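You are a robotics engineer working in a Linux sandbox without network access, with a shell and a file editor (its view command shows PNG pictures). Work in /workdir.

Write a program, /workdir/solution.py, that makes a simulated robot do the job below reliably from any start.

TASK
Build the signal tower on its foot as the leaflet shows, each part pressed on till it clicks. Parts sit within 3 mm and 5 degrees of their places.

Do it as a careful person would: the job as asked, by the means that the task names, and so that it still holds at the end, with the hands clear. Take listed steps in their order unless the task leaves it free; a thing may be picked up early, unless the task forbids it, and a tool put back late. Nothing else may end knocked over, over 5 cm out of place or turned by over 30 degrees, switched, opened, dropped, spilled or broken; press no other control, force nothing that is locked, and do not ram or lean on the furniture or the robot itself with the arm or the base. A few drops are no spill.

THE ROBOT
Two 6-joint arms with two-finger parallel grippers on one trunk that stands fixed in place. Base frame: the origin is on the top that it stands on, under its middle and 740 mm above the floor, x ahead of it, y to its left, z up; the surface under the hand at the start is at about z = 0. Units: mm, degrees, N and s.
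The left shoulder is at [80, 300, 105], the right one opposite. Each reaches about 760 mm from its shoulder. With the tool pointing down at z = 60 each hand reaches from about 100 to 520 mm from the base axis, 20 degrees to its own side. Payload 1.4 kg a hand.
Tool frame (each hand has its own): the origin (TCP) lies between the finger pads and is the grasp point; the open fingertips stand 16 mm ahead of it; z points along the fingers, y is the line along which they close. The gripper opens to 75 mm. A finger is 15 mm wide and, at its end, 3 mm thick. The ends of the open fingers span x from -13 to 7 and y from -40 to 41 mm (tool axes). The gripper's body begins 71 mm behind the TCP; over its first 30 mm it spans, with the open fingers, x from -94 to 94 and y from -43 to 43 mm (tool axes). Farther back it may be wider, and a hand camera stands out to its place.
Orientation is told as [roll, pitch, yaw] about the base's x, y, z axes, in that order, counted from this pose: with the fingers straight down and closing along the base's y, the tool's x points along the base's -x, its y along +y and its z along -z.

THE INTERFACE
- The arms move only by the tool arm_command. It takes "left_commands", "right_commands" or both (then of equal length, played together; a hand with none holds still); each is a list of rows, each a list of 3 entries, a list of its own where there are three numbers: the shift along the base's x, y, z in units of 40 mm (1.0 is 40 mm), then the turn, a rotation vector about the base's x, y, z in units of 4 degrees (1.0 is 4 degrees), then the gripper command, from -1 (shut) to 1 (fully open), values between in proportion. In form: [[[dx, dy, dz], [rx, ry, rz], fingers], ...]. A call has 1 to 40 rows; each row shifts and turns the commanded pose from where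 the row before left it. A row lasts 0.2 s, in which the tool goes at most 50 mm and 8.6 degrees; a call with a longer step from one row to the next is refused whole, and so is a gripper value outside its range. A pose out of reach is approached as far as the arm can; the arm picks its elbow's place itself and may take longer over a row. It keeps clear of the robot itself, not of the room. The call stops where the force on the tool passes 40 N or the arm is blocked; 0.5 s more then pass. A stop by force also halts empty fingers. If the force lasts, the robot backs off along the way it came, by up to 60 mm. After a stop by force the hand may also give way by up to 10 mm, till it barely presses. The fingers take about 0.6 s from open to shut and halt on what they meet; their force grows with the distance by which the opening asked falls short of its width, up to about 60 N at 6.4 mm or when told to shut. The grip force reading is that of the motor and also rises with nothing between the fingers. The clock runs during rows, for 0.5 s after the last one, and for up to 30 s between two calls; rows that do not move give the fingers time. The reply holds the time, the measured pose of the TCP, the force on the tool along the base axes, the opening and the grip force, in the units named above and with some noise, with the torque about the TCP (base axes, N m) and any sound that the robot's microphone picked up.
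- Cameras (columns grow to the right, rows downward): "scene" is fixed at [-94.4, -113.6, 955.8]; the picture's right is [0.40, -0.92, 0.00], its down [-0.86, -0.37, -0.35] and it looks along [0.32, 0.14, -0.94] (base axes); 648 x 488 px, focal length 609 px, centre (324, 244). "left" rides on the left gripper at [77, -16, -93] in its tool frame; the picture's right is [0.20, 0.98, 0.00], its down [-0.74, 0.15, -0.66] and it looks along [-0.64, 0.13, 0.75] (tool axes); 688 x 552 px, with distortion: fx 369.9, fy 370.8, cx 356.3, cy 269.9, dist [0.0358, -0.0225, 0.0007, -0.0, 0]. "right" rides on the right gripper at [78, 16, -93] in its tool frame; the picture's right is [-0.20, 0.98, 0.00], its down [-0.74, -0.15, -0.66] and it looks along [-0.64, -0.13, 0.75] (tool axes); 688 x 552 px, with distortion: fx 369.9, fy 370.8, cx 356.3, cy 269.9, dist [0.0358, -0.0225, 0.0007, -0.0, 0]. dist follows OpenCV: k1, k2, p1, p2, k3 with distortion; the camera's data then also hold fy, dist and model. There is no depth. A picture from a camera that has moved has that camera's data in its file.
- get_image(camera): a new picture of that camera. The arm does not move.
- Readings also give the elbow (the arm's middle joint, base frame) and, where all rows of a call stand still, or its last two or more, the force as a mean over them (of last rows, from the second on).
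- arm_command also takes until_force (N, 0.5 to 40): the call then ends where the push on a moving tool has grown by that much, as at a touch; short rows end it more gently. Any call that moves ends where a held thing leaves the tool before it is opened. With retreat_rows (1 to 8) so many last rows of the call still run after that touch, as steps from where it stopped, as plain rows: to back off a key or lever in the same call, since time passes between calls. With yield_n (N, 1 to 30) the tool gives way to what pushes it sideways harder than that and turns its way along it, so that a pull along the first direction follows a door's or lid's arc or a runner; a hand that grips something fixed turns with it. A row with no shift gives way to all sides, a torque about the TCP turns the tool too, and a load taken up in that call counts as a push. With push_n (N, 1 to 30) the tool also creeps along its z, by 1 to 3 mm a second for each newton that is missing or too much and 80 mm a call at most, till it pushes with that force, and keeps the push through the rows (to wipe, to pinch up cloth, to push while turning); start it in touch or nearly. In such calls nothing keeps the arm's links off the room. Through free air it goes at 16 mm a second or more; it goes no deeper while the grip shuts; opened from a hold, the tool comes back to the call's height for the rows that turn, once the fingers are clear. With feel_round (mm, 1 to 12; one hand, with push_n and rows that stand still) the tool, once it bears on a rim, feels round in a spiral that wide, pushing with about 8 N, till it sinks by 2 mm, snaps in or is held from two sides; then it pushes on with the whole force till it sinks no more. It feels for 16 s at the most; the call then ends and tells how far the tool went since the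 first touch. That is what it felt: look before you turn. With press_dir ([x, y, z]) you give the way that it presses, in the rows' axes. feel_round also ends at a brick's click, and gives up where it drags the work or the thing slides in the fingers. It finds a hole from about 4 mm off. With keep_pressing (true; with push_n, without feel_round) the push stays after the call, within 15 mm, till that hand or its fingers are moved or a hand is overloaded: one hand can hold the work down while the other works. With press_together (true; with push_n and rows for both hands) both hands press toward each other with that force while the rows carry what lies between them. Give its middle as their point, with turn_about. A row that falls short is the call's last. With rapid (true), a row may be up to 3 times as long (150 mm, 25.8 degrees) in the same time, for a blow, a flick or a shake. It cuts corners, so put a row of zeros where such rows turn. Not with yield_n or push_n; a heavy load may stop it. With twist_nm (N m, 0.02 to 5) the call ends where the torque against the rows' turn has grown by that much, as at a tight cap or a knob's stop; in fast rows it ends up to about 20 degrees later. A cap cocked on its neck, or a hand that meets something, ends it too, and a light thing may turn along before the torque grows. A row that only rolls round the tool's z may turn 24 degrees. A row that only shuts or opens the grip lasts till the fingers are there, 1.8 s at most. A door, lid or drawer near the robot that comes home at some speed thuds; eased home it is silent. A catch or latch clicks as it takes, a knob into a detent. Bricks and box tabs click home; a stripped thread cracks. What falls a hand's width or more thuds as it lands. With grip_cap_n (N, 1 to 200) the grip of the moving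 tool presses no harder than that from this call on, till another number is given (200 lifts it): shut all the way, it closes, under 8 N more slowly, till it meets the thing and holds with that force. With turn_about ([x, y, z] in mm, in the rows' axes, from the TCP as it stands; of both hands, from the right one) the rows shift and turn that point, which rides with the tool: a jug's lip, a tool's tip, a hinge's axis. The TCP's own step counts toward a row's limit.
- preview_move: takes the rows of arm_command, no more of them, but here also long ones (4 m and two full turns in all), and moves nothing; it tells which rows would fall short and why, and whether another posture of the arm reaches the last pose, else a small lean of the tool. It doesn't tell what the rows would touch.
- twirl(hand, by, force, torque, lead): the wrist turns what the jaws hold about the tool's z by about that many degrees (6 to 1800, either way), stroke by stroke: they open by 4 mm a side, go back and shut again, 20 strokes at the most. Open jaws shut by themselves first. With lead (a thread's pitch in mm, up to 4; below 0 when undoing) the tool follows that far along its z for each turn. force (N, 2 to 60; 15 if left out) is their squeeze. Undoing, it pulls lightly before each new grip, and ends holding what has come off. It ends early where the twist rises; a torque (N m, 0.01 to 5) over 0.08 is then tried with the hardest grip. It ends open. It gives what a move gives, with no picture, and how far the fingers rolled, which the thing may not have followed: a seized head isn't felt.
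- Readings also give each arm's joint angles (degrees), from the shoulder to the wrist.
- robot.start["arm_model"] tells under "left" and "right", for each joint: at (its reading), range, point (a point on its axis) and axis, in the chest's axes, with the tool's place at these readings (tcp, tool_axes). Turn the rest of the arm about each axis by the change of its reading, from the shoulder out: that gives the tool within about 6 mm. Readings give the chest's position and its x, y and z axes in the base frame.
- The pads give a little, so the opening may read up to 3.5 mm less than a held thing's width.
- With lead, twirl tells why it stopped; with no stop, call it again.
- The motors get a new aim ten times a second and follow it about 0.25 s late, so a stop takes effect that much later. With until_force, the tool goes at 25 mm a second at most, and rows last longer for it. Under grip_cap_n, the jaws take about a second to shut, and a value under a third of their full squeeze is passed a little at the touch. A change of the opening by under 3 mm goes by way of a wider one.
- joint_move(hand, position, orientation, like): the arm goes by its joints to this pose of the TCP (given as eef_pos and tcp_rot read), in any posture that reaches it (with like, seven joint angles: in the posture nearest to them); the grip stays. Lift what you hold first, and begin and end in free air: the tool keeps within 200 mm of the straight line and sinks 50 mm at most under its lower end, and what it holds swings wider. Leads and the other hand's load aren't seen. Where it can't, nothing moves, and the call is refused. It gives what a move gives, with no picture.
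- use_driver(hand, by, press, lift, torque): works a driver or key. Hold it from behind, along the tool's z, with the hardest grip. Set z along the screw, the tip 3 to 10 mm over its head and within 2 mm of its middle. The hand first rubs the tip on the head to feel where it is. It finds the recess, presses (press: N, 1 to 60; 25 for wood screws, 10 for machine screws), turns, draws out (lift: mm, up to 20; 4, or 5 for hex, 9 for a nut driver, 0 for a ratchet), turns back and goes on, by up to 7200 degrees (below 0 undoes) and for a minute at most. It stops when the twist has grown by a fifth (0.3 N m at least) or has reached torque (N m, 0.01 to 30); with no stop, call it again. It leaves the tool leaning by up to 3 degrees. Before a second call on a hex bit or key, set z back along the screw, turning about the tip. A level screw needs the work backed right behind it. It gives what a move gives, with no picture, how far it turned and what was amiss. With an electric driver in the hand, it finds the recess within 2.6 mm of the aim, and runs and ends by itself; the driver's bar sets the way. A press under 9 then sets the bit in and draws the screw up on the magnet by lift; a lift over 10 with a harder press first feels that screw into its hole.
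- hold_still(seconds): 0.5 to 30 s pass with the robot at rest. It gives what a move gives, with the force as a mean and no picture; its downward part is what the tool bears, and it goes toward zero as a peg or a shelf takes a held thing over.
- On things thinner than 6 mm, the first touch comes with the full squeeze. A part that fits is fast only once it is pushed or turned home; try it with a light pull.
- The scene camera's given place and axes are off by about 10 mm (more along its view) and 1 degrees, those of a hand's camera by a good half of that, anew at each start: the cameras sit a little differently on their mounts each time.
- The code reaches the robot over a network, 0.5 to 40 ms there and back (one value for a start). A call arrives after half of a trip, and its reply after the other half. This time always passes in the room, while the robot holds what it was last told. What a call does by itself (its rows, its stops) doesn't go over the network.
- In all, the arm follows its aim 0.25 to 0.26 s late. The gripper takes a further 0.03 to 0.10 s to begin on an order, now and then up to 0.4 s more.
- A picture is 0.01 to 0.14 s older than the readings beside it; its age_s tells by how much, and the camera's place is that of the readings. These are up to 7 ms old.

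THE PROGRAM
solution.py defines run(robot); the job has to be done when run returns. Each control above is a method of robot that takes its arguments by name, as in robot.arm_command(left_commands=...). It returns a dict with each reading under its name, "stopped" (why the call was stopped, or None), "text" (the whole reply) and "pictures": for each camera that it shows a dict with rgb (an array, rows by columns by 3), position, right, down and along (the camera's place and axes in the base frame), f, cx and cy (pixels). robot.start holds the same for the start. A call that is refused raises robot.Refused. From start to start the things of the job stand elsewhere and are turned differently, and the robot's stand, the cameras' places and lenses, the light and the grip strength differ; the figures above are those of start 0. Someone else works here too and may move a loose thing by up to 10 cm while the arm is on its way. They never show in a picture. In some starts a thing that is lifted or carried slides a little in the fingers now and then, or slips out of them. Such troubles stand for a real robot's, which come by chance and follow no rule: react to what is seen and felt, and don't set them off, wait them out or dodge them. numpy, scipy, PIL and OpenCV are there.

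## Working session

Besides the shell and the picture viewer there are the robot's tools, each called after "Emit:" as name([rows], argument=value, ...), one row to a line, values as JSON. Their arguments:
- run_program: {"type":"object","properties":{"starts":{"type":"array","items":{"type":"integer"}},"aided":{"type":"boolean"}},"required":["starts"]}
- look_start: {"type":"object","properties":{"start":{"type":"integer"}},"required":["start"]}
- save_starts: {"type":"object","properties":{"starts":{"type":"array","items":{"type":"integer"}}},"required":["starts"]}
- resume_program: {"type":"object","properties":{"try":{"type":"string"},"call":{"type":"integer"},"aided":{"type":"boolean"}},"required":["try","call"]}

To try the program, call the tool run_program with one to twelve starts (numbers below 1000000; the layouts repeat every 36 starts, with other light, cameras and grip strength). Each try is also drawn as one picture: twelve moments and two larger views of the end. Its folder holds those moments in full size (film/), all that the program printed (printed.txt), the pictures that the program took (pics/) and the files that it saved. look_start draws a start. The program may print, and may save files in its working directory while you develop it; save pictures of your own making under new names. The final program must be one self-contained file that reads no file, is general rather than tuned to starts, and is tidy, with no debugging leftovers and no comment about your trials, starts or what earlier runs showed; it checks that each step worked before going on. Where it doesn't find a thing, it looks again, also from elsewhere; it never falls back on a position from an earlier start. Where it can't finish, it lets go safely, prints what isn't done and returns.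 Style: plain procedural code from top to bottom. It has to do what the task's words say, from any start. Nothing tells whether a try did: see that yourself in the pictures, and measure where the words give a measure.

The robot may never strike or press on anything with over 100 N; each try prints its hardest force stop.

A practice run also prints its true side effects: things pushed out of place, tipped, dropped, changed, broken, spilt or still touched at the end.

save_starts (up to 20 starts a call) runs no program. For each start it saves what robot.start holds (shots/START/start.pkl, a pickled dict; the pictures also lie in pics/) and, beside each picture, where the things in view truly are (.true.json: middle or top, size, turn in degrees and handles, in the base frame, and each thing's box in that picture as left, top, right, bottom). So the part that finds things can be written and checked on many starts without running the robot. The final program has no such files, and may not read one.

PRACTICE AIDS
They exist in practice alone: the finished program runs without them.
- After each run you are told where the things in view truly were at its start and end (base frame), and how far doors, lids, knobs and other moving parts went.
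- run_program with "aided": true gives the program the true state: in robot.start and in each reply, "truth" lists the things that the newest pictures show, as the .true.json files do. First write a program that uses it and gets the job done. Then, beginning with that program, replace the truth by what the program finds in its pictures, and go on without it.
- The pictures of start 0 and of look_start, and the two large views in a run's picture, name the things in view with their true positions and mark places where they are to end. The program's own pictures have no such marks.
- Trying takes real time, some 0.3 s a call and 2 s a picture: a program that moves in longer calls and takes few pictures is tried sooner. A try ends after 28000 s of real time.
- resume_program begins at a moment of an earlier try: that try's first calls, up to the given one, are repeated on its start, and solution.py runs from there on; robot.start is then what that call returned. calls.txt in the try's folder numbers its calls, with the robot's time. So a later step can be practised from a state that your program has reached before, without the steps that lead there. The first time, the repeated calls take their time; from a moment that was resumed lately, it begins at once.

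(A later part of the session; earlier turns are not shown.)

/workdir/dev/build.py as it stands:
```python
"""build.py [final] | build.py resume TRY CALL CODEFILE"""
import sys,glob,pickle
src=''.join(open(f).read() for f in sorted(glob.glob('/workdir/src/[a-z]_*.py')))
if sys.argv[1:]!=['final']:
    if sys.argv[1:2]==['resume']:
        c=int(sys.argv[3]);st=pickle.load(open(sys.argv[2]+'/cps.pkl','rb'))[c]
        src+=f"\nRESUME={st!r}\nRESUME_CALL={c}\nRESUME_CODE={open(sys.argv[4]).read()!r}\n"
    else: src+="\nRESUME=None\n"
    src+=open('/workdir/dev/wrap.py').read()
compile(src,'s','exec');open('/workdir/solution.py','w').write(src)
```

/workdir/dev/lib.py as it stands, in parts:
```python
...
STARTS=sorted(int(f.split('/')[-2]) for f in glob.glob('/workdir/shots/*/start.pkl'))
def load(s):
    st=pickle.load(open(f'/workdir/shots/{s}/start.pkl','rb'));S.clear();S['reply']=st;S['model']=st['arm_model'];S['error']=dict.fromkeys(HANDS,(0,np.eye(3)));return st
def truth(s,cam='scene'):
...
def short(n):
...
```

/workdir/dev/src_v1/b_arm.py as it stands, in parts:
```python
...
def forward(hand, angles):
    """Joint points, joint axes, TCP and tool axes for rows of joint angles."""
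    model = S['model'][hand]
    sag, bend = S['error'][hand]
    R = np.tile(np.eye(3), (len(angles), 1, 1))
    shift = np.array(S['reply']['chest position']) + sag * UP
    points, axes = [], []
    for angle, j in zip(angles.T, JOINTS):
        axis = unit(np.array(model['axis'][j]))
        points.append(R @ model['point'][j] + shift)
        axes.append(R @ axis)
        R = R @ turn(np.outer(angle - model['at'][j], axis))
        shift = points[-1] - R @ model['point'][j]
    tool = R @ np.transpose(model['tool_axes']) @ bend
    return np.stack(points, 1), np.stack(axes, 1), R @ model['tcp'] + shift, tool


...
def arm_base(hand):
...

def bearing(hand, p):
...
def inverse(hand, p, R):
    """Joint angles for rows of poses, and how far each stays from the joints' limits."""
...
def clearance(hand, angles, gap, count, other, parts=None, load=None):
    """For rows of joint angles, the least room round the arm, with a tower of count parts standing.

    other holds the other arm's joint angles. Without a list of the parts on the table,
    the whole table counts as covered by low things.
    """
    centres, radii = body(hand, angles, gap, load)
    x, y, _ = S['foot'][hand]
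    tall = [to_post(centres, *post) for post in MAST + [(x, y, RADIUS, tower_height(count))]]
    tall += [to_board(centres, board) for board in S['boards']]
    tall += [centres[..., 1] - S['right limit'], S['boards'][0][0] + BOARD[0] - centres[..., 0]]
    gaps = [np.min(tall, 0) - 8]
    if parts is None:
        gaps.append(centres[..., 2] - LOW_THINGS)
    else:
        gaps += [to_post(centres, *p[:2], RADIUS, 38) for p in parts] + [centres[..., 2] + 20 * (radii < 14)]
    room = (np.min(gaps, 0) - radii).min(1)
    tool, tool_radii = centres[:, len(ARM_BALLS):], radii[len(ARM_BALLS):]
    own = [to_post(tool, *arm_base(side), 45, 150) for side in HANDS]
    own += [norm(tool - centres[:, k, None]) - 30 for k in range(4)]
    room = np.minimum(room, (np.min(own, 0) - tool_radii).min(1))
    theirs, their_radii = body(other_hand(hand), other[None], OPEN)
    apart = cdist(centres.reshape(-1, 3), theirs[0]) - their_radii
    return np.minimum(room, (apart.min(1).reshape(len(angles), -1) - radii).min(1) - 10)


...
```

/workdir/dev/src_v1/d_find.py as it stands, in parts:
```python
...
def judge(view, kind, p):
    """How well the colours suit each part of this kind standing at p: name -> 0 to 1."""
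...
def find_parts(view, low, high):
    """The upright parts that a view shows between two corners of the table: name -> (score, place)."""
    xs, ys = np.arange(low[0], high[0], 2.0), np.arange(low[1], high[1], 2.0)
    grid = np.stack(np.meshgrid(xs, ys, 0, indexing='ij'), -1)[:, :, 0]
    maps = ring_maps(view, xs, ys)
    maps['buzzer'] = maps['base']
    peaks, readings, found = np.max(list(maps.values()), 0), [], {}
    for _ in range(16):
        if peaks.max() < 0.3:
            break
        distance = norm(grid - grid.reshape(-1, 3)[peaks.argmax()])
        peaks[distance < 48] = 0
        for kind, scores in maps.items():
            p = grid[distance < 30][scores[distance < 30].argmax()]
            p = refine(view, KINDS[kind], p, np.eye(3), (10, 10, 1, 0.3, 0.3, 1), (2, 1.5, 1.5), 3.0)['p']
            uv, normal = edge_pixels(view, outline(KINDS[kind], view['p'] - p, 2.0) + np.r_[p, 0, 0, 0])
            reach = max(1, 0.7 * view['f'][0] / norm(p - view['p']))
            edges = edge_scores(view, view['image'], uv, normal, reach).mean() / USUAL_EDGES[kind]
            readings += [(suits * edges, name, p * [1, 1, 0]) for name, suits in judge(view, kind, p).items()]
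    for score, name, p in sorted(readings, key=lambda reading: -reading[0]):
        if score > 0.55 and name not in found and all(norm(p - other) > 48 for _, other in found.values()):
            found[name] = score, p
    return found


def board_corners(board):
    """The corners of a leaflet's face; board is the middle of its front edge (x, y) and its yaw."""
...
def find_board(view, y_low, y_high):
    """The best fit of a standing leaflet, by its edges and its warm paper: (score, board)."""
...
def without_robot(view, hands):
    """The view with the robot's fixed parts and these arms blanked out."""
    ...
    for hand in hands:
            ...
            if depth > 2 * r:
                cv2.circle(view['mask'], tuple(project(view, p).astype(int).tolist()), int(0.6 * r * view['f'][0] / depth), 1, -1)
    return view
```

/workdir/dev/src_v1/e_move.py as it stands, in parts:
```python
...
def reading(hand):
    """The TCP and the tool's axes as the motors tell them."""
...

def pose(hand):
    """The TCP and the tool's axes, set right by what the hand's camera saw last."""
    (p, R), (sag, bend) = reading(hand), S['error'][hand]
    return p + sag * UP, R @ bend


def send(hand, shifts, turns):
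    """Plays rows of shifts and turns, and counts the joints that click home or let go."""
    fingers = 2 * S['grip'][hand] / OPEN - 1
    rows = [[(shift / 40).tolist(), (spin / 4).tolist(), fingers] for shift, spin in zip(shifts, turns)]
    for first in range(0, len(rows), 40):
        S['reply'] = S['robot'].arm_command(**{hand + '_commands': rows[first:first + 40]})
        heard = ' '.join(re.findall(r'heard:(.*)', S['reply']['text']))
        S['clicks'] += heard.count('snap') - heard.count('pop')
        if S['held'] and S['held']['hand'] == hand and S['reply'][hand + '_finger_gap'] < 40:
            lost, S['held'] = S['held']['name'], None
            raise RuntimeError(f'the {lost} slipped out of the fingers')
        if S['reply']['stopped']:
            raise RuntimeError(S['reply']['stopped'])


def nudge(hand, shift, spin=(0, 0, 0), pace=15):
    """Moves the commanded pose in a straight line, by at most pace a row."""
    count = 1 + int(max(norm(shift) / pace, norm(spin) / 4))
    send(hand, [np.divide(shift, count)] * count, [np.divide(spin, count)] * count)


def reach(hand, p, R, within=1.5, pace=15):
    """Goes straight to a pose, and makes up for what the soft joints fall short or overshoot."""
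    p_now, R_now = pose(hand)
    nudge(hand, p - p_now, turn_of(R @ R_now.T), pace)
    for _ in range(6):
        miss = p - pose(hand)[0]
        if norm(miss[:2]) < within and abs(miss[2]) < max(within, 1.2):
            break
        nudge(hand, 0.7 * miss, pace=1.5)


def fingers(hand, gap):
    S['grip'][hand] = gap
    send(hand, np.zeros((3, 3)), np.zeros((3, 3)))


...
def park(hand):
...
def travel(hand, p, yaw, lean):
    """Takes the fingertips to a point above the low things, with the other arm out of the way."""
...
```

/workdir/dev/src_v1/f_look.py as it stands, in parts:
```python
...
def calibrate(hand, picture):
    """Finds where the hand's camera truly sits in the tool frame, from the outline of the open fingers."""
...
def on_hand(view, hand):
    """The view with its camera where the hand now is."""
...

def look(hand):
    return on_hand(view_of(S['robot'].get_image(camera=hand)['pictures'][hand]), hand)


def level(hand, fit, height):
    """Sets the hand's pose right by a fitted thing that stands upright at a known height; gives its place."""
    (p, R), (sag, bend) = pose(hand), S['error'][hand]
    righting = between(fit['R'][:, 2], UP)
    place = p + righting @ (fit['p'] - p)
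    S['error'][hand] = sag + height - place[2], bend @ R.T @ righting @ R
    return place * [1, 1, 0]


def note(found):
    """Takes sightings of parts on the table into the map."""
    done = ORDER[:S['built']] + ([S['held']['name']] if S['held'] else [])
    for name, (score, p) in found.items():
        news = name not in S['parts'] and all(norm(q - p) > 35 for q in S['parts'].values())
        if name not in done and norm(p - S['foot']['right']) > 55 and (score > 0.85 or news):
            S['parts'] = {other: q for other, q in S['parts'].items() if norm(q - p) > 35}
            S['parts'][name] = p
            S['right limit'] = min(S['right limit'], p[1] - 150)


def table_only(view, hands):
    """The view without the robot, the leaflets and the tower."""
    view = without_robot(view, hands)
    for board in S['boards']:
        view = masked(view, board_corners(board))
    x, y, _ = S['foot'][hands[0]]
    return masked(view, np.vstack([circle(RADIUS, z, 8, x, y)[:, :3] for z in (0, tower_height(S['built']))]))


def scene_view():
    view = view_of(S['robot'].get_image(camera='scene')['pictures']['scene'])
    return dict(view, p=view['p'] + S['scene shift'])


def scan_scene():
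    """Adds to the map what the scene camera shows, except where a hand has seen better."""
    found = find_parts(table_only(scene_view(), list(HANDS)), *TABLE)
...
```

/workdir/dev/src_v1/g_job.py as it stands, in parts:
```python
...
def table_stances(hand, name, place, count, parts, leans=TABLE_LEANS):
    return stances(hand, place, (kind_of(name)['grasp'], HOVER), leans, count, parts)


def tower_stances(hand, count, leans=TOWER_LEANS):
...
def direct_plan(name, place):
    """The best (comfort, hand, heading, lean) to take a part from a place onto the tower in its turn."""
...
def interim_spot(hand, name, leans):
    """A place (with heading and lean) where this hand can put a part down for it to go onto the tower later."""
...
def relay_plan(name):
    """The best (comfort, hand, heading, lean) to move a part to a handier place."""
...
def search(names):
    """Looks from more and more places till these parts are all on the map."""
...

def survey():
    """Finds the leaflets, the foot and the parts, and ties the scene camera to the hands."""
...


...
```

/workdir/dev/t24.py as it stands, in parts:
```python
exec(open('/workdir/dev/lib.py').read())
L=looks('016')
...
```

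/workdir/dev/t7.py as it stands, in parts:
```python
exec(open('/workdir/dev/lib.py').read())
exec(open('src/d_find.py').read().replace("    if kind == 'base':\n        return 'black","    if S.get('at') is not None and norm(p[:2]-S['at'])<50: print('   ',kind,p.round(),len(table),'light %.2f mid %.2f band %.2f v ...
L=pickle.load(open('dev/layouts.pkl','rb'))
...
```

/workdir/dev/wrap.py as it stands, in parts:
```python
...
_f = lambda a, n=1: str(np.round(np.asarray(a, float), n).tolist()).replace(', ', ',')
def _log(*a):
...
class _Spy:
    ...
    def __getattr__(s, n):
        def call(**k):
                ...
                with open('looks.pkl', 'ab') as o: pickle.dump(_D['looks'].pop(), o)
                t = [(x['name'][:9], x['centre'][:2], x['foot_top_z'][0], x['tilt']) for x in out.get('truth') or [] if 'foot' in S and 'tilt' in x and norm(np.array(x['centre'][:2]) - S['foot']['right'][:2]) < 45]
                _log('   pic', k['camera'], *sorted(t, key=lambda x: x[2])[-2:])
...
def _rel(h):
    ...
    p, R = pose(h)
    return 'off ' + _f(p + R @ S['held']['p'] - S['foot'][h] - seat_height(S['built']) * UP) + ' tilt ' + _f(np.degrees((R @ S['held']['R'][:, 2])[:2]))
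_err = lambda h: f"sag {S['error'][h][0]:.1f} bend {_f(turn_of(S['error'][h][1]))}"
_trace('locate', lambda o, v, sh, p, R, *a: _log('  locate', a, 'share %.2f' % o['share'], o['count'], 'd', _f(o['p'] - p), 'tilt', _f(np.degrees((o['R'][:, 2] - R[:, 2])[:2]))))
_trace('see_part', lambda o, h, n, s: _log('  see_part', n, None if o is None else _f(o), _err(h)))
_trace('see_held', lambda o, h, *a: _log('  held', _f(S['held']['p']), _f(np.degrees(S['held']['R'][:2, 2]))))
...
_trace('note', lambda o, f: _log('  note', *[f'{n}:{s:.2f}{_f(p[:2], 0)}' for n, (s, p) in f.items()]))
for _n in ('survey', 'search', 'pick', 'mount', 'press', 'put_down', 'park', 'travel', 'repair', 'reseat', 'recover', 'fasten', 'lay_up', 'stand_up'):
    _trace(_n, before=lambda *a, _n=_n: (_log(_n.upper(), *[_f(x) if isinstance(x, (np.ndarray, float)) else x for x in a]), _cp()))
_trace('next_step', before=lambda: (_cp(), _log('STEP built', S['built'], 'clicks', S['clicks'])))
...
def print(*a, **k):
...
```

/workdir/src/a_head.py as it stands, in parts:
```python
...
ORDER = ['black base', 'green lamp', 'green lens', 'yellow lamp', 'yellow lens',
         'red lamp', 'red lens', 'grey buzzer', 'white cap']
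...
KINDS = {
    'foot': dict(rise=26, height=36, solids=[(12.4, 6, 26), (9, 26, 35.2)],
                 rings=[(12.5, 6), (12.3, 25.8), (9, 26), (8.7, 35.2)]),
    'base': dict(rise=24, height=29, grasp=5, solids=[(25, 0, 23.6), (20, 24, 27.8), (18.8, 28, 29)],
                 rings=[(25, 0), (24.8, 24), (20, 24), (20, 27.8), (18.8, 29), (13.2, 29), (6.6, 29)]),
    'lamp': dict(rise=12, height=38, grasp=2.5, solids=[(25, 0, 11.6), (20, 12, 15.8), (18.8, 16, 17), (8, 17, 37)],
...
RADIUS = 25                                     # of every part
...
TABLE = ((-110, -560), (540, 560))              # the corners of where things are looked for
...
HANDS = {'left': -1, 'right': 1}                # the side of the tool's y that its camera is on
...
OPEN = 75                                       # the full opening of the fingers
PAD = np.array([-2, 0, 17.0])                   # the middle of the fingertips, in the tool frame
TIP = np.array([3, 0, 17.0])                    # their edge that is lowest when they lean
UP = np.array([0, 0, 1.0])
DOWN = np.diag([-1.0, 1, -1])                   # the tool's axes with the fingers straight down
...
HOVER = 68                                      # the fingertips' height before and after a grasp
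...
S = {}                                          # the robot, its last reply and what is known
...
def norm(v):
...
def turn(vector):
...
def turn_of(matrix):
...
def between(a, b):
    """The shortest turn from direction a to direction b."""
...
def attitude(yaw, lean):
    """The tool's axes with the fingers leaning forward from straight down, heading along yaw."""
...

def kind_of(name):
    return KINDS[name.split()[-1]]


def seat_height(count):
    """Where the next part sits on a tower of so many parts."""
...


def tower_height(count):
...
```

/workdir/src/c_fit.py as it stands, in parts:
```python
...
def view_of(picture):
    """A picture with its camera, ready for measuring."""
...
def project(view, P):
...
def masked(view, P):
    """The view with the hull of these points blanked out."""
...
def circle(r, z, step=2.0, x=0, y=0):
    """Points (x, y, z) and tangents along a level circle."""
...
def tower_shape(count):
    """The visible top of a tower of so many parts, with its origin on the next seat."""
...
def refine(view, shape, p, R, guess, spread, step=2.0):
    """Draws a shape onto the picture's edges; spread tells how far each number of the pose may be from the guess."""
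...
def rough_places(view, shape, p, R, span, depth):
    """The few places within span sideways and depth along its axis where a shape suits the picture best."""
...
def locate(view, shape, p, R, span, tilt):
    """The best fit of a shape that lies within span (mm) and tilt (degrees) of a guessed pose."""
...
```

```bash
cd /workdir; python3 - <<'E'
s=open('src/a_head.py').read()
s=s.replace("""PAD = np.array([-2, 0, 17.0])                   # the middle of the fingertips, in the tool frame""","""PAD = np.array([-1, 0, 17.0])                   # the middle of the fingertips, in the tool frame""")
s=s.replace("""def kind_of(name):""","""def tilt_of(R):
    return norm(turn_of(between(R[:, 2], UP)))


def kind_of(name):""")
s=s.replace("""def seat_height(count):""","""def grasp_height(name, lean):
    \"\"\"How far above a part's bottom the middle of the leaning fingertips takes it.\"\"\"
    return kind_of(name)['grasp'] + 5.5 * np.abs(np.sin(np.radians(lean)))


def seat_height(count):""")
open('src/a_head.py','w').write(s)

s=open('src/b_arm.py').read()
s=s.replace("sag, bend = S['error'][hand]","offset, bend = S['error'][hand]").replace("['chest position']) + sag * UP","['chest position']) + offset")
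s=s.replace("x, y, _ = S['foot'][hand]","x, y, _ = S['foot']")
open('src/b_arm.py','w').write(s)

s=open('src/d_find.py').read()
s=s.replace("refine(view, KINDS[kind], p, np.eye(3), (10, 10, 1, 0.3, 0.3, 1), (2, 1.5, 1.5), 3.0)['p']","refine(view, KINDS[kind], p, np.eye(3), (p, np.eye(3)), (10, 10, 1, 0.3, 0.3, 1), 3.0)['p']")
s=s.replace("""                cv2.circle(view['mask'], tuple(project(view, p).astype(int).tolist()), int(0.6 * r * view['f'][0] / depth), 1, -1)""","""                cv2.circle(view['mask'], project(view, p).astype(int).tolist(), int(0.6 * r * view['f'][0] / depth), 1, -1)""")
open('src/d_find.py','w').write(s)

s=open('src/e_move.py').read()
a=s.index("def pose(");b=s.index("def nudge(")
s=s[:a]+'''def pose(hand):
    """The TCP and the tool's axes, set right by what the hand's camera saw last."""
    (p, R), (offset, bend) = reading(hand), S['error'][hand]
    return p + offset, R @ bend


def ask(control, **arguments):
    """Calls a control of the robot, and counts the joints that are heard to click home or to let go."""
    try:
        reply = getattr(S['robot'], control)(**arguments)
    except S['robot'].Refused as refusal:
        raise RuntimeError(f'the robot refused a call: {refusal}') from None
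    heard = ' '.join(re.findall(r'heard:(.*)', reply['text']))
    S['clicks'] += heard.count('snap') - heard.count('pop')
    return reply


def send(hand, shifts, turns):
    """Plays rows of shifts and turns, and checks that the arm got through with what it holds."""
    grip = 2 * S['grip'][hand] / OPEN - 1
    rows = [[(shift / 40).tolist(), (spin / 4).tolist(), grip] for shift, spin in zip(shifts, turns)]
    S['hand'] = hand
    for first in range(0, len(rows), 40):
        S['reply'] = ask('arm_command', **{hand + '_commands': rows[first:first + 40]})
        if S['held'] and S['held']['hand'] == hand and S['reply'][hand + '_finger_gap'] < 40:
            lost, S['held'] = S['held']['name'], None
            raise RuntimeError(f'the {lost} slipped out of the fingers')
        if S['reply']['stopped']:
            raise RuntimeError(f"the {hand} arm stopped: {S['reply']['stopped']}")


'''+s[b:]
a=s.index("def reach(");b=s.index("def fingers(")
s=s[:a]+'''def reach(hand, p, R, within=1.5, pace=15):
    """Goes straight to a pose, and makes up for what the soft joints fall short or overshoot."""
    p_now, R_now = pose(hand)
    nudge(hand, p - p_now, turn_of(R @ R_now.T), pace)
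    for _ in range(5):
        miss = p - pose(hand)[0]
        if norm(miss[:2]) < within and abs(miss[2]) < max(within, 1.2):
            break
        if norm(miss) > 15 or S['reply'][hand + '_force'][2] > 12:
            raise RuntimeError(f'something holds the {hand} hand back')
        nudge(hand, 0.7 * miss, pace=1.5)


'''+s[b:]
open('src/e_move.py','w').write(s)

s=open('src/f_look.py').read()
a=s.index("def look(hand)")
s=s[:a]+'''def look(hand):
    return on_hand(view_of(ask('get_image', camera=hand)['pictures'][hand]), hand)


def level(hand, fit, known, axes):
    """Sets the hand's pose right by a fitted upright thing whose place is known along some axes; gives that place."""
    (p, R), (offset, bend) = pose(hand), S['error'][hand]
    righting = between(fit['R'][:, 2], UP)
    place = p + righting @ (fit['p'] - p)
    shift = (known - place) * axes
    S['error'][hand] = offset + shift, turn(turn_of(bend @ R.T @ righting @ R))
    return place + shift


def note(found):
    """Takes sightings of parts on the table into the map."""
    done = ORDER[:S['built']] + ([S['held']['name']] if S['held'] else [])
    for name, (score, p) in found.items():
        news = name not in S['parts'] and all(norm(q - p) > 35 for q in S['parts'].values())
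        if name not in done and norm(p - S['foot']) > 55 and (score > 0.85 or news):
            S['parts'] = {other: q for other, q in S['parts'].items() if norm(q - p) > 35}
            S['parts'][name] = p
            S['right limit'] = min(S['right limit'], p[1] - 150)


def table_only(view, hands):
    """The view without the robot, the leaflets and the tower."""
    view = without_robot(view, hands)
    for board in S['boards']:
        view = masked(view, board_corners(board))
    return masked(view, np.vstack([circle(RADIUS, z, 8)[:, :3] for z in (0, tower_height(S['built']))]) + S['foot'])


def scene_view():
    view = view_of(ask('get_image', camera='scene')['pictures']['scene'])
    return dict(view, p=view['p'] + S['scene shift'])


def scan_scene():
    """Adds to the map what the scene camera shows, except where a hand has seen better."""
    found = find_parts(table_only(scene_view(), list(HANDS)), *TABLE)
    note({name: (score, p) for name, (score, p) in found.items()
          if not any(name == wrong and norm(p - q) < 30 for wrong, q in S['not there'])})


def scan_below(hand, view):
    p = pose(hand)[0][:2]
    note(find_parts(table_only(view, [hand]), p - 230, p + 230))


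def see_part(hand, view, name, span):
    """Measures a part on the table with the hand's camera, and gives its place."""
    kind = name.split()[-1]
    fit = locate(view, KINDS[kind], S['parts'][name], np.eye(3), span, 6 if span > 10 else 2)
    if fit['share'] < 0.55 or span > 10 and judge(view, kind, fit['p']).get(name, 0) < 0.5:
        S['not there'].append((name, S['parts'].pop(name)))
        scan_below(hand, view)
        raise RuntimeError(f'the {name} is not where it was')
    S['parts'][name] = level(hand, fit, np.zeros(3), UP)
    return S['parts'][name]


def see_held(hand, view):
    """Measures how the part sits in the fingers; gives the view without it."""
    held, (p, R) = S['held'], pose(hand)
    for span, tilt in ((4, 2), (16, 12)):
        fit = locate(view, kind_of(held['name']), p + R @ held['p'], R @ held['R'], span, tilt)
        if fit['share'] > 0.65:
            break
    if fit['share'] < 0.45:
        raise RuntimeError(f"the {held['name']} does not show between the fingers")
    held.update(p=(fit['p'] - p) @ R, R=turn(turn_of(R.T @ fit['R'])))
    r, low, high = kind_of(held['name'])['solids'][0]
    return masked(view, np.vstack([circle(r + 1, z)[:, :3] for z in (low - 1, high)]) @ fit['R'].T + fit['p'])


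def see_tower(hand, view, count, span):
    """Measures the top of a tower of so many parts, and sets the hand's pose right by it."""
    seat = S['foot'] + seat_height(count) * UP
    fit = locate(view, tower_shape(count), seat, np.eye(3), span, 6 if span > 10 else 1.5)
    if fit['share'] < 0.55 and span < 100:
        return see_tower(hand, view, count, 2.5 * span)
    if fit['share'] < 0.55:
        raise RuntimeError('the top of the tower does not show')
    return level(hand, fit, seat, 1)


'''
open('src/f_look.py','w').write(s)

s=open('src/g_job.py').read()
s=s.replace("S['foot'][hand]","S['foot']").replace("S['foot']['right']","S['foot']")
s=s.replace("(kind_of(name)['grasp'], HOVER)","(kind_of(name)['grasp'] + 2, HOVER)")
a=s.index("def survey(")
s=s[:a]+'''def find_fixtures():
    """Finds the leaflets and the foot in the scene camera's picture; tells whether both showed."""
    view = without_robot(scene_view(), HANDS)
    score, board = find_board(view, -320, 240)
    if score < 0.3:
        return False
    score, next_board = find_board(view, 520, 900)
    S['boards'] = [np.array(board), np.array(next_board if score > 0.4 else (board[0] - 50, 580, 0))]
    view, shape = masked(view, board_corners(board)), tower_shape(0)
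    fits = [refine(view, shape, p, np.eye(3), (p, np.eye(3)), (10, 10, 1, 0.3, 0.3, 3))
            for p in rough_places(view, shape, np.array([250, 0, seat_height(0)]), np.eye(3), 220, 0)]
    foot = max(fits, key=lambda fit: fit['score'])
    S['foot'] = foot['p'] * [1, 1, 0]
    return foot['share'] > 0.55


def survey():
    """Finds the leaflets, the foot and the parts, and ties the scene camera and both hands to the foot."""
    if not find_fixtures():
        for hand, side in HANDS.items():
            nudge(hand, (-130, -40 * side, 60))
        if not find_fixtures():
            raise RuntimeError('the leaflet or the foot does not show')
    scan_scene()
    for hand in HANDS:
        park(hand)
    scan_scene()
    for hand in HANDS:
        travel(hand, S['foot'] + 90 * UP, bearing(hand, S['foot']), 15)
        see_tower(hand, look(hand), 0, 70)
        share = 0.5 if hand == 'right' else 1
        shift = S['error'][hand][0] * [-share, -share, 0]
        S['error'] = {side: (offset + shift * offset.any(), bend) for side, (offset, bend) in S['error'].items()}
        S['scene shift'], S['foot'] = S['scene shift'] + shift, S['foot'] + shift
        S['boards'] = [board + shift for board in S['boards']]
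        S['parts'] = {name: p + shift for name, p in S['parts'].items()}
    search(ORDER)


def grasp(hand, name, place, R):
    """Lowers the open fingers round a part that stands at a place, and shuts them on it."""
    lean = tilt_of(R @ DOWN)
    reach(hand, place + grasp_height(name, lean) * UP - R @ PAD, R, 1.2, 8)
    p, R = pose(hand)
    fingers(hand, 0)
    if not 44 < S['reply'][hand + '_finger_gap'] < 53:
        raise RuntimeError(f'the fingers did not close on the {name}')
    S['held'] = dict(hand=hand, name=name, p=(place - p) @ R, R=R.T)


def held_lean():
    """How the fingers lean when the part that they hold is upright."""
    x, _, z = S['held']['R'][:, 2]
    return np.degrees(np.arctan2(-x, -z))


def pick(hand, name, yaw, lean):
    """Takes a part from the table."""
    R = attitude(yaw, lean)
    S['grip'][hand] = OPEN
    travel(hand, S['parts'][name] + HOVER * UP, yaw, lean)
    place = see_part(hand, look(hand), name, 36)
    for height in (kind_of(name)['height'] + 10, grasp_height(name, lean) + 5):
        p, goal = pose(hand)[0], place + height * UP - R @ PAD
        if norm((goal - p)[:2]) > 5:
            reach(hand, np.r_[goal[:2], p[2]], R, 4)
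        reach(hand, goal, R, 2.5)
        place = see_part(hand, look(hand), name, 6)
    grasp(hand, name, place, R)
    del S['parts'][name]
    nudge(hand, HOVER * UP)
    see_held(hand, look(hand))


def bring_held(hand, target, within):
    """Moves the held part, upright, to stand at target."""
    held, (_, R) = S['held'], pose(hand)
    if tilt_of(R @ held['R']) > 1:
        R = between(R @ held['R'][:, 2], UP) @ R
    reach(hand, target - R @ held['p'], R, within, 8)


def let_go(hand):
    S['held'] = None
    fingers(hand, 66)


def put_down(hand, place, yaw):
    """Sets the held part down on a free place of the table."""
    name = S['held']['name']
    travel(hand, place + (HOVER + kind_of(name)['grasp']) * UP, yaw, held_lean())
    see_held(hand, look(hand))
    bring_held(hand, place + 12 * UP, 2)
    bring_held(hand, place + 1 * UP, 2)
    let_go(hand)
    S['parts'][name] = place
    nudge(hand, HOVER * UP)
    see_part(hand, look(hand), name, 16)


def mount(hand, yaw):
    """Lines the held part up with the tower and lets it go onto the spigot.

    The part does not touch the tower while it is gripped, for a push from the side opens the joints below.
    """
    count, name = S['built'], S['held']['name']
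    top, last = tower_height(count) - seat_height(count), 7.5
    travel(hand, S['foot'] + (tower_height(count) + kind_of(name)['grasp'] + 28) * UP, yaw, held_lean())
    seat = see_tower(hand, see_held(hand, look(hand)), count, 30)
    for height in [top + 9] + [13] * (top > 5) + [last] * 5:
        bring_held(hand, seat + height * UP, 0.6 if height == last else 2)
        see_tower(hand, see_held(hand, look(hand)), count, 4)
        p, R = pose(hand)
        off = p + R @ S['held']['p'] - seat
        if height == last and norm(off[:2]) < 1 and off[2] < last + 2 and tilt_of(R @ S['held']['R']) < 2:
            break
    let_go(hand)
    S['built'] += 1


def see_top(hand):
    """Lifts the fingers over the part that was put on last, and measures it."""
    count, (p, R) = S['built'], pose(hand)
    name = ORDER[count - 1]
    reach(hand, S['foot'] + (tower_height(count) + 10) * UP - R @ TIP, R, 3, 8)
    fingers(hand, 33 if name.endswith('lens') else 0)
    fit = locate(look(hand), kind_of(name), S['foot'] + (seat_height(count - 1) + 1) * UP, np.eye(3), 8, 6)
    return fit


def press(hand, fit):
    """Presses on the tower's top with the fingertips till its joints have clicked."""
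    top, R = fit['p'] + kind_of(ORDER[S['built'] - 1])['height'] * fit['R'][:, 2], pose(hand)[1]
    reach(hand, top + 4 * UP - R @ TIP, R, 1.2, 4)
    force = S['reply'][hand + '_force'][2]
    for _ in range(14):
        if S['clicks'] >= S['built'] or S['reply'][hand + '_force'][2] - force > 14:
            break
        nudge(hand, -1.2 * UP)
    nudge(hand, 30 * UP, pace=6)


def next_step():
    """Does the next thing that the job needs."""
    held = S['held']
    if held:
        hand, name, lean = held['hand'], held['name'], held_lean()
        drops = tower_stances(hand, S['built'], [lean]) if name == ORDER[S['built']] else None
        if drops:
            mount(hand, drops[lean][1])
            press(hand, see_top(hand))
        else:
            place, yaw, _ = interim_spot(hand, name, [lean])
            put_down(hand, place, yaw)
        return
    name = ORDER[S['built']]
    search([name])
    S['slack'] = 7
    for later in ORDER[S['built']:]:
        if later in S['parts'] and not direct_plan(later, S['parts'][later]):
            plan = relay_plan(later)
            if plan:
                name = later
                break
    else:
        plan = direct_plan(name, S['parts'][name])
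    if plan is None:
        raise RuntimeError(f'no hand can get at the {name}')
    pick(plan[1], name, *plan[2:])
    S['slack'] = 2


def back_off():
    """After a mishap: opens empty fingers and lifts the hand that moved last."""
    hand = S['hand']
    if not S['held']:
        fingers(hand, OPEN)
    if pose(hand)[0][2] < max(90, tower_height(S['built']) + 50):
        nudge(hand, 50 * UP, pace=10)


def begin(robot):
    S.update({'robot': robot, 'reply': robot.start, 'model': robot.start['arm_model'], 'mount': {}, 'park': {},
              'error': dict.fromkeys(HANDS, (np.zeros(3), np.eye(3))), 'grip': dict.fromkeys(HANDS, OPEN),
              'parts': {}, 'not there': [], 'scene shift': np.zeros(3), 'right limit': -395,
              'built': 0, 'clicks': 0, 'held': None, 'slack': 7, 'hand': 'left'})
    for hand, yaw in (('left', 20), ('right', 0)):
        R = attitude(yaw, 20)
        p = np.r_[arm_base(hand), 190] + turn(yaw * UP)[:, 0] * 210
        S['park'][hand] = inverse(hand, p[None], R[None])[0][0]


def run(robot):
    begin(robot)
    for hand in HANDS:
        calibrate(hand, robot.start['pictures'][hand])
    survey()
    failures = 0
    while S['built'] < len(ORDER) and failures < 4:
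        try:
            next_step()
        except RuntimeError as trouble:
            print(trouble)
            failures += 1
            back_off()
    for hand in HANDS:
        park(hand)
'''
open('src/g_job.py','w').write(s)

s=open('dev/wrap.py').read()
s=s.replace("S['foot']['right']","S['foot']").replace("S['foot'][h]","S['foot']")
s=s.replace("""f"sag {S['error'][h][0]:.1f} bend""","""f"err {_f(S['error'][h][0])} bend""")
s=s.replace("""'share %.2f' % o['share'], o['count'],""","""'share %.2f %.1f' % (o['share'], o['score']),""")
s=s.replace("lambda o, h, n, s: _log('  see_part', n, None if o is None else _f(o), _err(h))","lambda o, h, v, n, s: _log('  see_part', n, _f(o), _err(h))")
s=s.replace("_log('  tower', _f(S['foot']), _err(h), _rel(h))","_log('  tower', _err(h), _rel(h))")
s=s.replace("'press', ","'press', 'grasp', 'see_top', 'back_off', ").replace("_f(x) if isinstance(x, (np.ndarray, float)) else x for x in a]","_f(x) if isinstance(x, (np.ndarray, float)) else x for x in a if not isinstance(x, dict) and np.ndim(x) < 2]")
s=s.replace("(x['name'][:9], x['centre'][:2], x['foot_top_z'][0], x['tilt'])","(x['name'][:9], x['centre'], x['foot_top_z'][0], x['tilt'])").replace("norm(np.array(x['centre'][:2]) - S['foot'][:2]) < 45]","norm(np.array(x['centre'][:2]) - S['foot'][:2]) < 45 and k['camera'] != 'scene']")
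open('dev/wrap.py','w').write(s)
s=open('dev/lib.py').read()
s=s.replace("(0,np.eye(3))","(np.zeros(3),np.eye(3))")
open('dev/lib.py','w').write(s)
E
cat > dev/t25.py <<'E'
exec(open('/workdir/dev/lib.py').read())
class Rb:
    Refused=KeyError
    def __init__(s,st): s.start=st
    def get_image(s,camera): return dict(text='',pictures=s.start['pictures'])
for s in STARTS[int(sys.argv[1])::2]:
    st=load(s);begin(Rb(st));ok=find_fixtures();T=truth(s)
    f=[t for t in T if 'foot' in t['name']]
    scan_scene();tr={short(t['name']):np.array(t['centre'][:2]) for t in T if 'centre' in t}
    d={n:p[:2]-tr[n] for n,p in S['parts'].items() if n in tr};m=np.median(list(d.values()),0)
    print(s,ok,(S['foot'][:2]-m).round(),len(d),'of',sum(n in tr for n in ORDER),'wrong',[n for n in S['parts'] if n not in d or norm(d[n]-m)>25],'missed',[n for n in ORDER if n in tr and n not in d])
E
(python3 dev/t25.py 0 > dev/o0.txt & python3 dev/t25.py 1 > dev/o1.txt; wait); cat dev/o0.txt dev/o1.txt | sort -n | awk '{$1=$1};1' | sed 's/wrong \[\]//; s/missed \[\]//' | tr '\n' '|'
```

```text
0 True [231. -28.] 9 of 9  |1 True [279. -30.] 9 of 9  |2 True [ 281. -129.] 8 of 8  |3 True [275. -79.] 9 of 9  |4 True [ 278. -130.] 9 of 9 wrong ['grey buzzer'] |5 True [280. -28.] 9 of 9  |6 True [280. -81.] 9 of 9  |7 True [279. -31.] 9 of 9  |8 True [ 279. -130.] 9 of 9  |9 True [ 281. -131.] 9 of 9  |10 True [ 281. -130.] 9 of 9  |11 True [ 230. -130.] 8 of 9  missed ['green lamp']|12 True [230. -80.] 9 of 9  |13 True [279. -31.] 8 of 9  missed ['green lamp']|14 True [231. -31.] 9 of 9  |15 True [280. -30.] 9 of 9  |16 True [278. -30.] 9 of 9  |17 True [281. -29.] 9 of 9  |18 True [182. -33.] 9 of 9  |19 True [281. -32.] 9 of 9  |20 True [279. -30.] 9 of 9  |21 True [280. -30.] 9 of 9  |22 True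 [ 280. -130.] 9 of 9  |23 True [ 280. -131.] 9 of 9  |24 True [280. 70.] 7 of 8  missed ['green lens']|25 True [ 280. -129.] 7 of 9  missed ['green lamp', 'grey buzzer']|26 True [ 280. -131.] 8 of 9  missed ['green lamp']|27 True [281. -30.] 9 of 9  |28 True [ 281. -131.] 9 of 9  |29 True [279. -30.] 9 of 9  |30 True [279. -31.] 9 of 9  |31 True [ 279. -133.] 8 of 9  missed ['yellow lamp']|32 True [280. -30.] 8 of 9  missed ['red lamp']|33 True [230. -29.] 7 of 9  missed ['black base', 'white cap']|34 True [230. 120.] 8 of 9  missed ['yellow lamp']|35 True [279. 70.] 9 of 9  |36 True [229. -29.] 9 of 9  |37 True [282. -30.] 9 of 9  |38 True [ 279. -130.] 8 of 9  missed ['green lamp']|39 True [280. -79.] 8 of 9  missed ['yellow lamp']|40 True [ 280. -129.] 8 of 9  missed ['grey buzzer']|41 True [279. -30.] 9 of 9  |42 True [278. -81.] 8 of 9  missed ['grey buzzer']|43 True [279. -30.] 8 of 9  missed ['green lens']|44 True [ 280. -129.] 9 of 9  |45 True [ 282. -130.] 8 of 9  missed ['red lens']|46 True [ 280. -131.] 7 of 8  missed ['red lamp']|47 True [ 230. -130.] 9 of 9  |48 True [230. -81.] 9 of 9  |49 True [277. -30.] 8 of 9  missed ['green lamp']|50 True [230. -29.] 9 of 9  |51 True [280. -31.] 9 of 9  |52 True [282. -27.] 9 of 9  |53 True [279. -31.] 9 of 9  |54 True [180. -30.] 9 of 9  |55 True [280. -30.] 9 of 9  |56 True [280. -30.] 9 of 9  |57 True [279. -29.] 9 of 9  |58 True [ 280. -130.] 9 of 9  |59 True [ 280. -130.] 9 of 9  |60 True [281. 72.] 7 of 9  missed ['green lens', 'white cap']|61 True [ 281. -131.] 9 of 9  |62 True [ 281. -131.] 8 of 9  missed ['green lamp']|63 True [280. -29.] 9 of 9  |64 True [ 280. -132.] 9 of 9  |65 True [277. -29.] 9 of 9  |66 True [280. -29.] 9 of 9  |67 True [ 279. -133.] 9 of 9  |68 True [280. -30.] 8 of 9  missed ['red lamp']|69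 True [230. -29.] 9 of 9  |70 True [229. 119.] 8 of 9  missed ['yellow lamp']|71 True [280. 68.] 9 of 9  |79 True [281. -29.] 8 of 9  missed ['yellow lens']|90 True [180. -30.] 8 of 9  missed ['green lamp']|103 True [ 281. -133.] 7 of 9  missed ['red lamp', 'red lens']|105 True [227. -30.] 9 of 9  |
```

```bash
cd /workdir; python3 dev/build.py
```

```text
(no output)
```

Emit:
run_program(starts=[6,25,0], aided=true)

```text
start 6: the program ran to its end; ended at 409 s after 390 calls; force stops 0; side effects: none; picture: runs/018_start6/film.png
truly, at the start (base frame, mm): black terminal base middle [367.0, 41.0, 15.0], turned 36.0 degrees; green lamp unit middle [313.0, -193.0, 19.0], turned -72.0 degrees; green lens middle [246.0, 60.0, 19.0], turned 9.0 degrees; yellow lamp unit middle [315.0, 161.0, 19.0], turned 117.0 degrees; yellow lens middle [239.0, -276.0, 19.0], turned 159.0 degrees; red lamp unit middle [390.0, -64.0, 19.0], turned 102.0 degrees; red lens middle [146.0, -176.0, 19.0], turned 25.0 degrees; grey buzzer middle [433.0, -329.0, 14.0], turned 9.0 degrees; white top cap middle [179.0, 181.0, 9.0], turned 164.0 degrees; orange finger pin middle [320.0, 355.0, 24.0], turned -90.0 degrees; orange finger pin middle [320.0, 395.0, 24.0], turned -90.0 degrees; orange finger pin middle [320.0, 435.0, 24.0], turned -90.0 degrees; brass air fitting middle [225.0, 458.0, 20.0], turned -90.0 degrees; leaflet middle [585.0, -92.0, 133.0], turned -91.0 degrees; leaflet middle [549.0, 620.0, 133.0], turned -90.0 degrees
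truly, at the end (base frame, mm): black terminal base middle [280.0, -80.0, 41.0], turned 16.0 degrees; green lamp unit middle [280.0, -80.0, 69.0], turned -57.0 degrees; green lens middle [280.0, -80.0, 81.0], turned -11.0 degrees; yellow lamp unit middle [280.0, -80.0, 113.0], turned 85.0 degrees; yellow lens middle [280.0, -80.0, 125.0], turned -131.0 degrees; red lamp unit middle [280.0, -80.0, 158.0], turned 168.0 degrees; red lens middle [280.0, -80.0, 169.0], turned 43.0 degrees; grey buzzer middle [280.0, -80.0, 196.0], turned 60.0 degrees; white top cap middle [276.0, -84.0, 216.0], turned 67.0 degrees; orange finger pin middle [320.0, 355.0, 24.0], turned -90.0 degrees; orange finger pin middle [320.0, 395.0, 24.0], turned -90.0 degrees; orange finger pin middle [320.0, 435.0, 24.0], turned -90.0 degrees; leaflet middle [585.0, -92.0, 133.0], turned -91.0 degrees; leaflet middle [549.0, 620.0, 133.0], turned -90.0 degrees
[278] heard: snap, pop
the fingers did not close on the white cap
the white cap is not where it was
END built 9 clicks 7 calls 390 pics 99 real 603 cpu 62

start 25: the program ran to its end; ended at 191 s after 157 calls; force stops 0; side effects: none; picture: runs/018_start25/film.png
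truly, at the start (base frame, mm): black terminal base middle [230.0, 88.0, 15.0], turned 4.0 degrees; green lamp unit middle [193.0, -374.0, 19.0], turned 12.0 degrees; green lens middle [174.0, -210.0, 19.0], turned 14.0 degrees; yellow lamp unit middle [30.0, 104.0, 19.0], turned 64.0 degrees; yellow lens middle [297.0, -279.0, 19.0], turned -82.0 degrees; red lamp unit middle [380.0, -240.0, 19.0], turned 66.0 degrees; red lens middle [334.0, 50.0, 19.0], turned 79.0 degrees; grey buzzer middle [378.0, -407.0, 14.0], turned 70.0 degrees; white top cap middle [372.0, -66.0, 9.0], turned -166.0 degrees; orange finger pin middle [320.0, 305.0, 24.0], turned -90.0 degrees; orange finger pin middle [320.0, 345.0, 24.0], turned -90.0 degrees; orange finger pin middle [320.0, 385.0, 24.0], turned -90.0 degrees; orange finger pin middle [320.0, 425.0, 24.0], turned -90.0 degrees; leaflet middle [537.0, -126.0, 133.0], turned -92.0 degrees; leaflet middle [549.0, 570.0, 133.0], turned -90.0 degrees
truly, at the end (base frame, mm): black terminal base middle [280.0, -130.0, 41.0], turned -25.0 degrees; green lamp unit middle [280.0, -130.0, 69.0], turned 118.0 degrees; green lens middle [280.0, -130.0, 81.0], turned 57.0 degrees; yellow lamp unit middle [20.0, 105.0, 19.0], turned 70.0 degrees; yellow lens middle [297.0, -279.0, 19.0], turned -82.0 degrees; red lamp unit middle [380.0, -240.0, 19.0], turned 66.0 degrees; red lens middle [334.0, 50.0, 19.0], turned 79.0 degrees; grey buzzer middle [378.0, -407.0, 14.0], turned 70.0 degrees; white top cap middle [372.0, -66.0, 9.0], turned -166.0 degrees; brass air fitting middle [225.0, 362.0, 20.0], turned -90.0 degrees; leaflet middle [537.0, -126.0, 133.0], turned -92.0 degrees; orange finger pin middle [320.0, 305.0,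 24.0], turned -90.0 degrees; brass air fitting middle [225.0, 408.0, 20.0], turned -90.0 degrees; orange finger pin middle [320.0, 345.0, 24.0], turned -90.0 degrees; orange finger pin middle [320.0, 385.0, 24.0], turned -90.0 degrees; orange finger pin middle [320.0, 425.0, 24.0], turned -90.0 degrees
[120] left hand out of reach, approached as far as the arm can: row 1 (row 1: the arm would meet the robot's body; short by 5.0 mm and 0.0 degrees)
something holds the left hand back
[130] left hand out of reach, approached as far as the arm can: row 1 (row 1: the arm would meet the robot's body; short by 6.0 mm and 1.0 degrees)
the fingers did not close on the yellow lamp
[138] left hand out of reach, approached as far as the arm can: row 4 (row 4: the arm would meet the robot's body; short by 6.0 mm and 0.0 degrees)
[140] left hand out of reach, approached as far as the arm can: row 1 (row 1: the arm would meet the robot's body; short by 17.0 mm and 3.0 degrees)
[142] left hand out of reach, approached as far as the arm can: row 1 (row 1: the arm would meet the robot's body; short by 6.0 mm and 3.0 degrees)
[148] left hand out of reach, approached as far as the arm can: row 1 (row 1: the arm would meet the robot's body; short by 8.0 mm and 3.0 degrees)
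something holds the left hand back
[150] left hand out of reach, approached as far as the arm can: row 1 (row 1: the arm would meet the robot's body; short by 8.0 mm and 0.0 degrees)
[152] left hand out of reach, approached as far as the arm can: row 1 (row 1: the arm would meet the robot's body; short by 19.0 mm and 6.0 degrees)
[154] left hand out of reach, approached as far as the arm can: row 1 (row 1: the arm would meet the robot's body; short by 2.0 mm and 4.0 degrees)
something holds the left hand back
[156] left hand out of reach, approached as far as the arm can: row 1 (row 1: the arm would meet the robot's body; short by 9.0 mm and 0.0 degrees)
[157] left hand out of reach, approached as far as the arm can: row 1 (row 1: the arm would meet the robot's body; short by 16.0 mm and 6.0 degrees)
END built 3 clicks 3 calls 157 pics 45 real 295 cpu 44

start 0: the program crashed; ended at 424 s after 365 calls; force stops 0; side effects: none; picture: runs/018_start0/film.png
truly, at the start (base frame, mm): black terminal base middle [314.0, 103.0, 15.0], turned 6.0 degrees; green lamp unit middle [34.0, -101.0, 19.0], turned -60.0 degrees; green lens middle [271.0, 300.0, 19.0], turned -11.0 degrees; yellow lamp unit middle [98.0, 41.0, 19.0], turned 122.0 degrees; yellow lens middle [270.0, 189.0, 19.0], turned 150.0 degrees; red lamp unit middle [168.0, -102.0, 19.0], turned 132.0 degrees; red lens middle [240.0, -188.0, 19.0], turned 45.0 degrees; grey buzzer middle [355.0, -85.0, 14.0], turned -179.0 degrees; white top cap middle [115.0, 165.0, 9.0], turned 162.0 degrees; orange finger pin middle [270.0, 405.0, 24.0], turned -90.0 degrees; leaflet middle [523.0, -130.0, 133.0], turned -88.0 degrees; brass air fitting middle [175.0, 462.0, 20.0], turned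 -90.0 degrees; brass air fitting middle [175.0, 508.0, 20.0], turned -90.0 degrees; leaflet middle [499.0, 670.0, 133.0], turned -90.0 degrees
truly, at the end (base frame, mm): black terminal base middle [230.0, -30.0, 42.0], turned -20.0 degrees; green lamp unit middle [230.0, -30.0, 70.0], turned -16.0 degrees; green lens middle [230.0, -30.0, 82.0], turned -90.0 degrees; yellow lamp unit middle [230.0, -30.0, 114.0], turned -143.0 degrees; yellow lens middle [230.0, -30.0, 126.0], turned 142.0 degrees; red lamp unit middle [230.0, -30.0, 159.0], turned 129.0 degrees; red lens middle [230.0, -30.0, 170.0], turned 80.0 degrees; grey buzzer middle [355.0, -85.0, 14.0], turned -179.0 degrees; white top cap middle [115.0, 165.0, 9.0], turned 162.0 degrees; brass air fitting middle [175.0, 462.0, 20.0], turned -90.0 degrees; brass air fitting middle [175.0, 508.0, 20.0], turned -90.0 degrees; orange finger pin middle [270.0, 485.0, 24.0], turned -90.0 degrees; orange finger pin middle [270.0, 445.0, 24.0], turned -90.0 degrees; orange finger pin middle [270.0, 405.0, 24.0], turned -90.0 degrees; leaflet middle [523.0, -130.0, 133.0], turned -88.0 degrees; blue gripper unit middle [181.0, 835.0, 25.0], turned -82.0 degrees
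[203] heard: snap, pop
the grey buzzer is not where it was
END built 7 clicks 6 calls 365 pics 118 real 633 cpu 75
Traceback (most recent call last):
  File "solution.py", line 1212, in run
    _run(_Spy(robot))
    ~~~~^^^^^^^^^^^^^
  File "solution.py", line 1137, in run
    next_step()
    ~~~~~~~~~^^
  File "solution.py", line 1179, in w
    out = fn(*a, **k)
  File "solution.py", line 1102, in next_step
    plan = direct_plan(name, S['parts'][name])
                             ~~~~~~~~~~^^^^^^
KeyError: 'grey buzzer'
```

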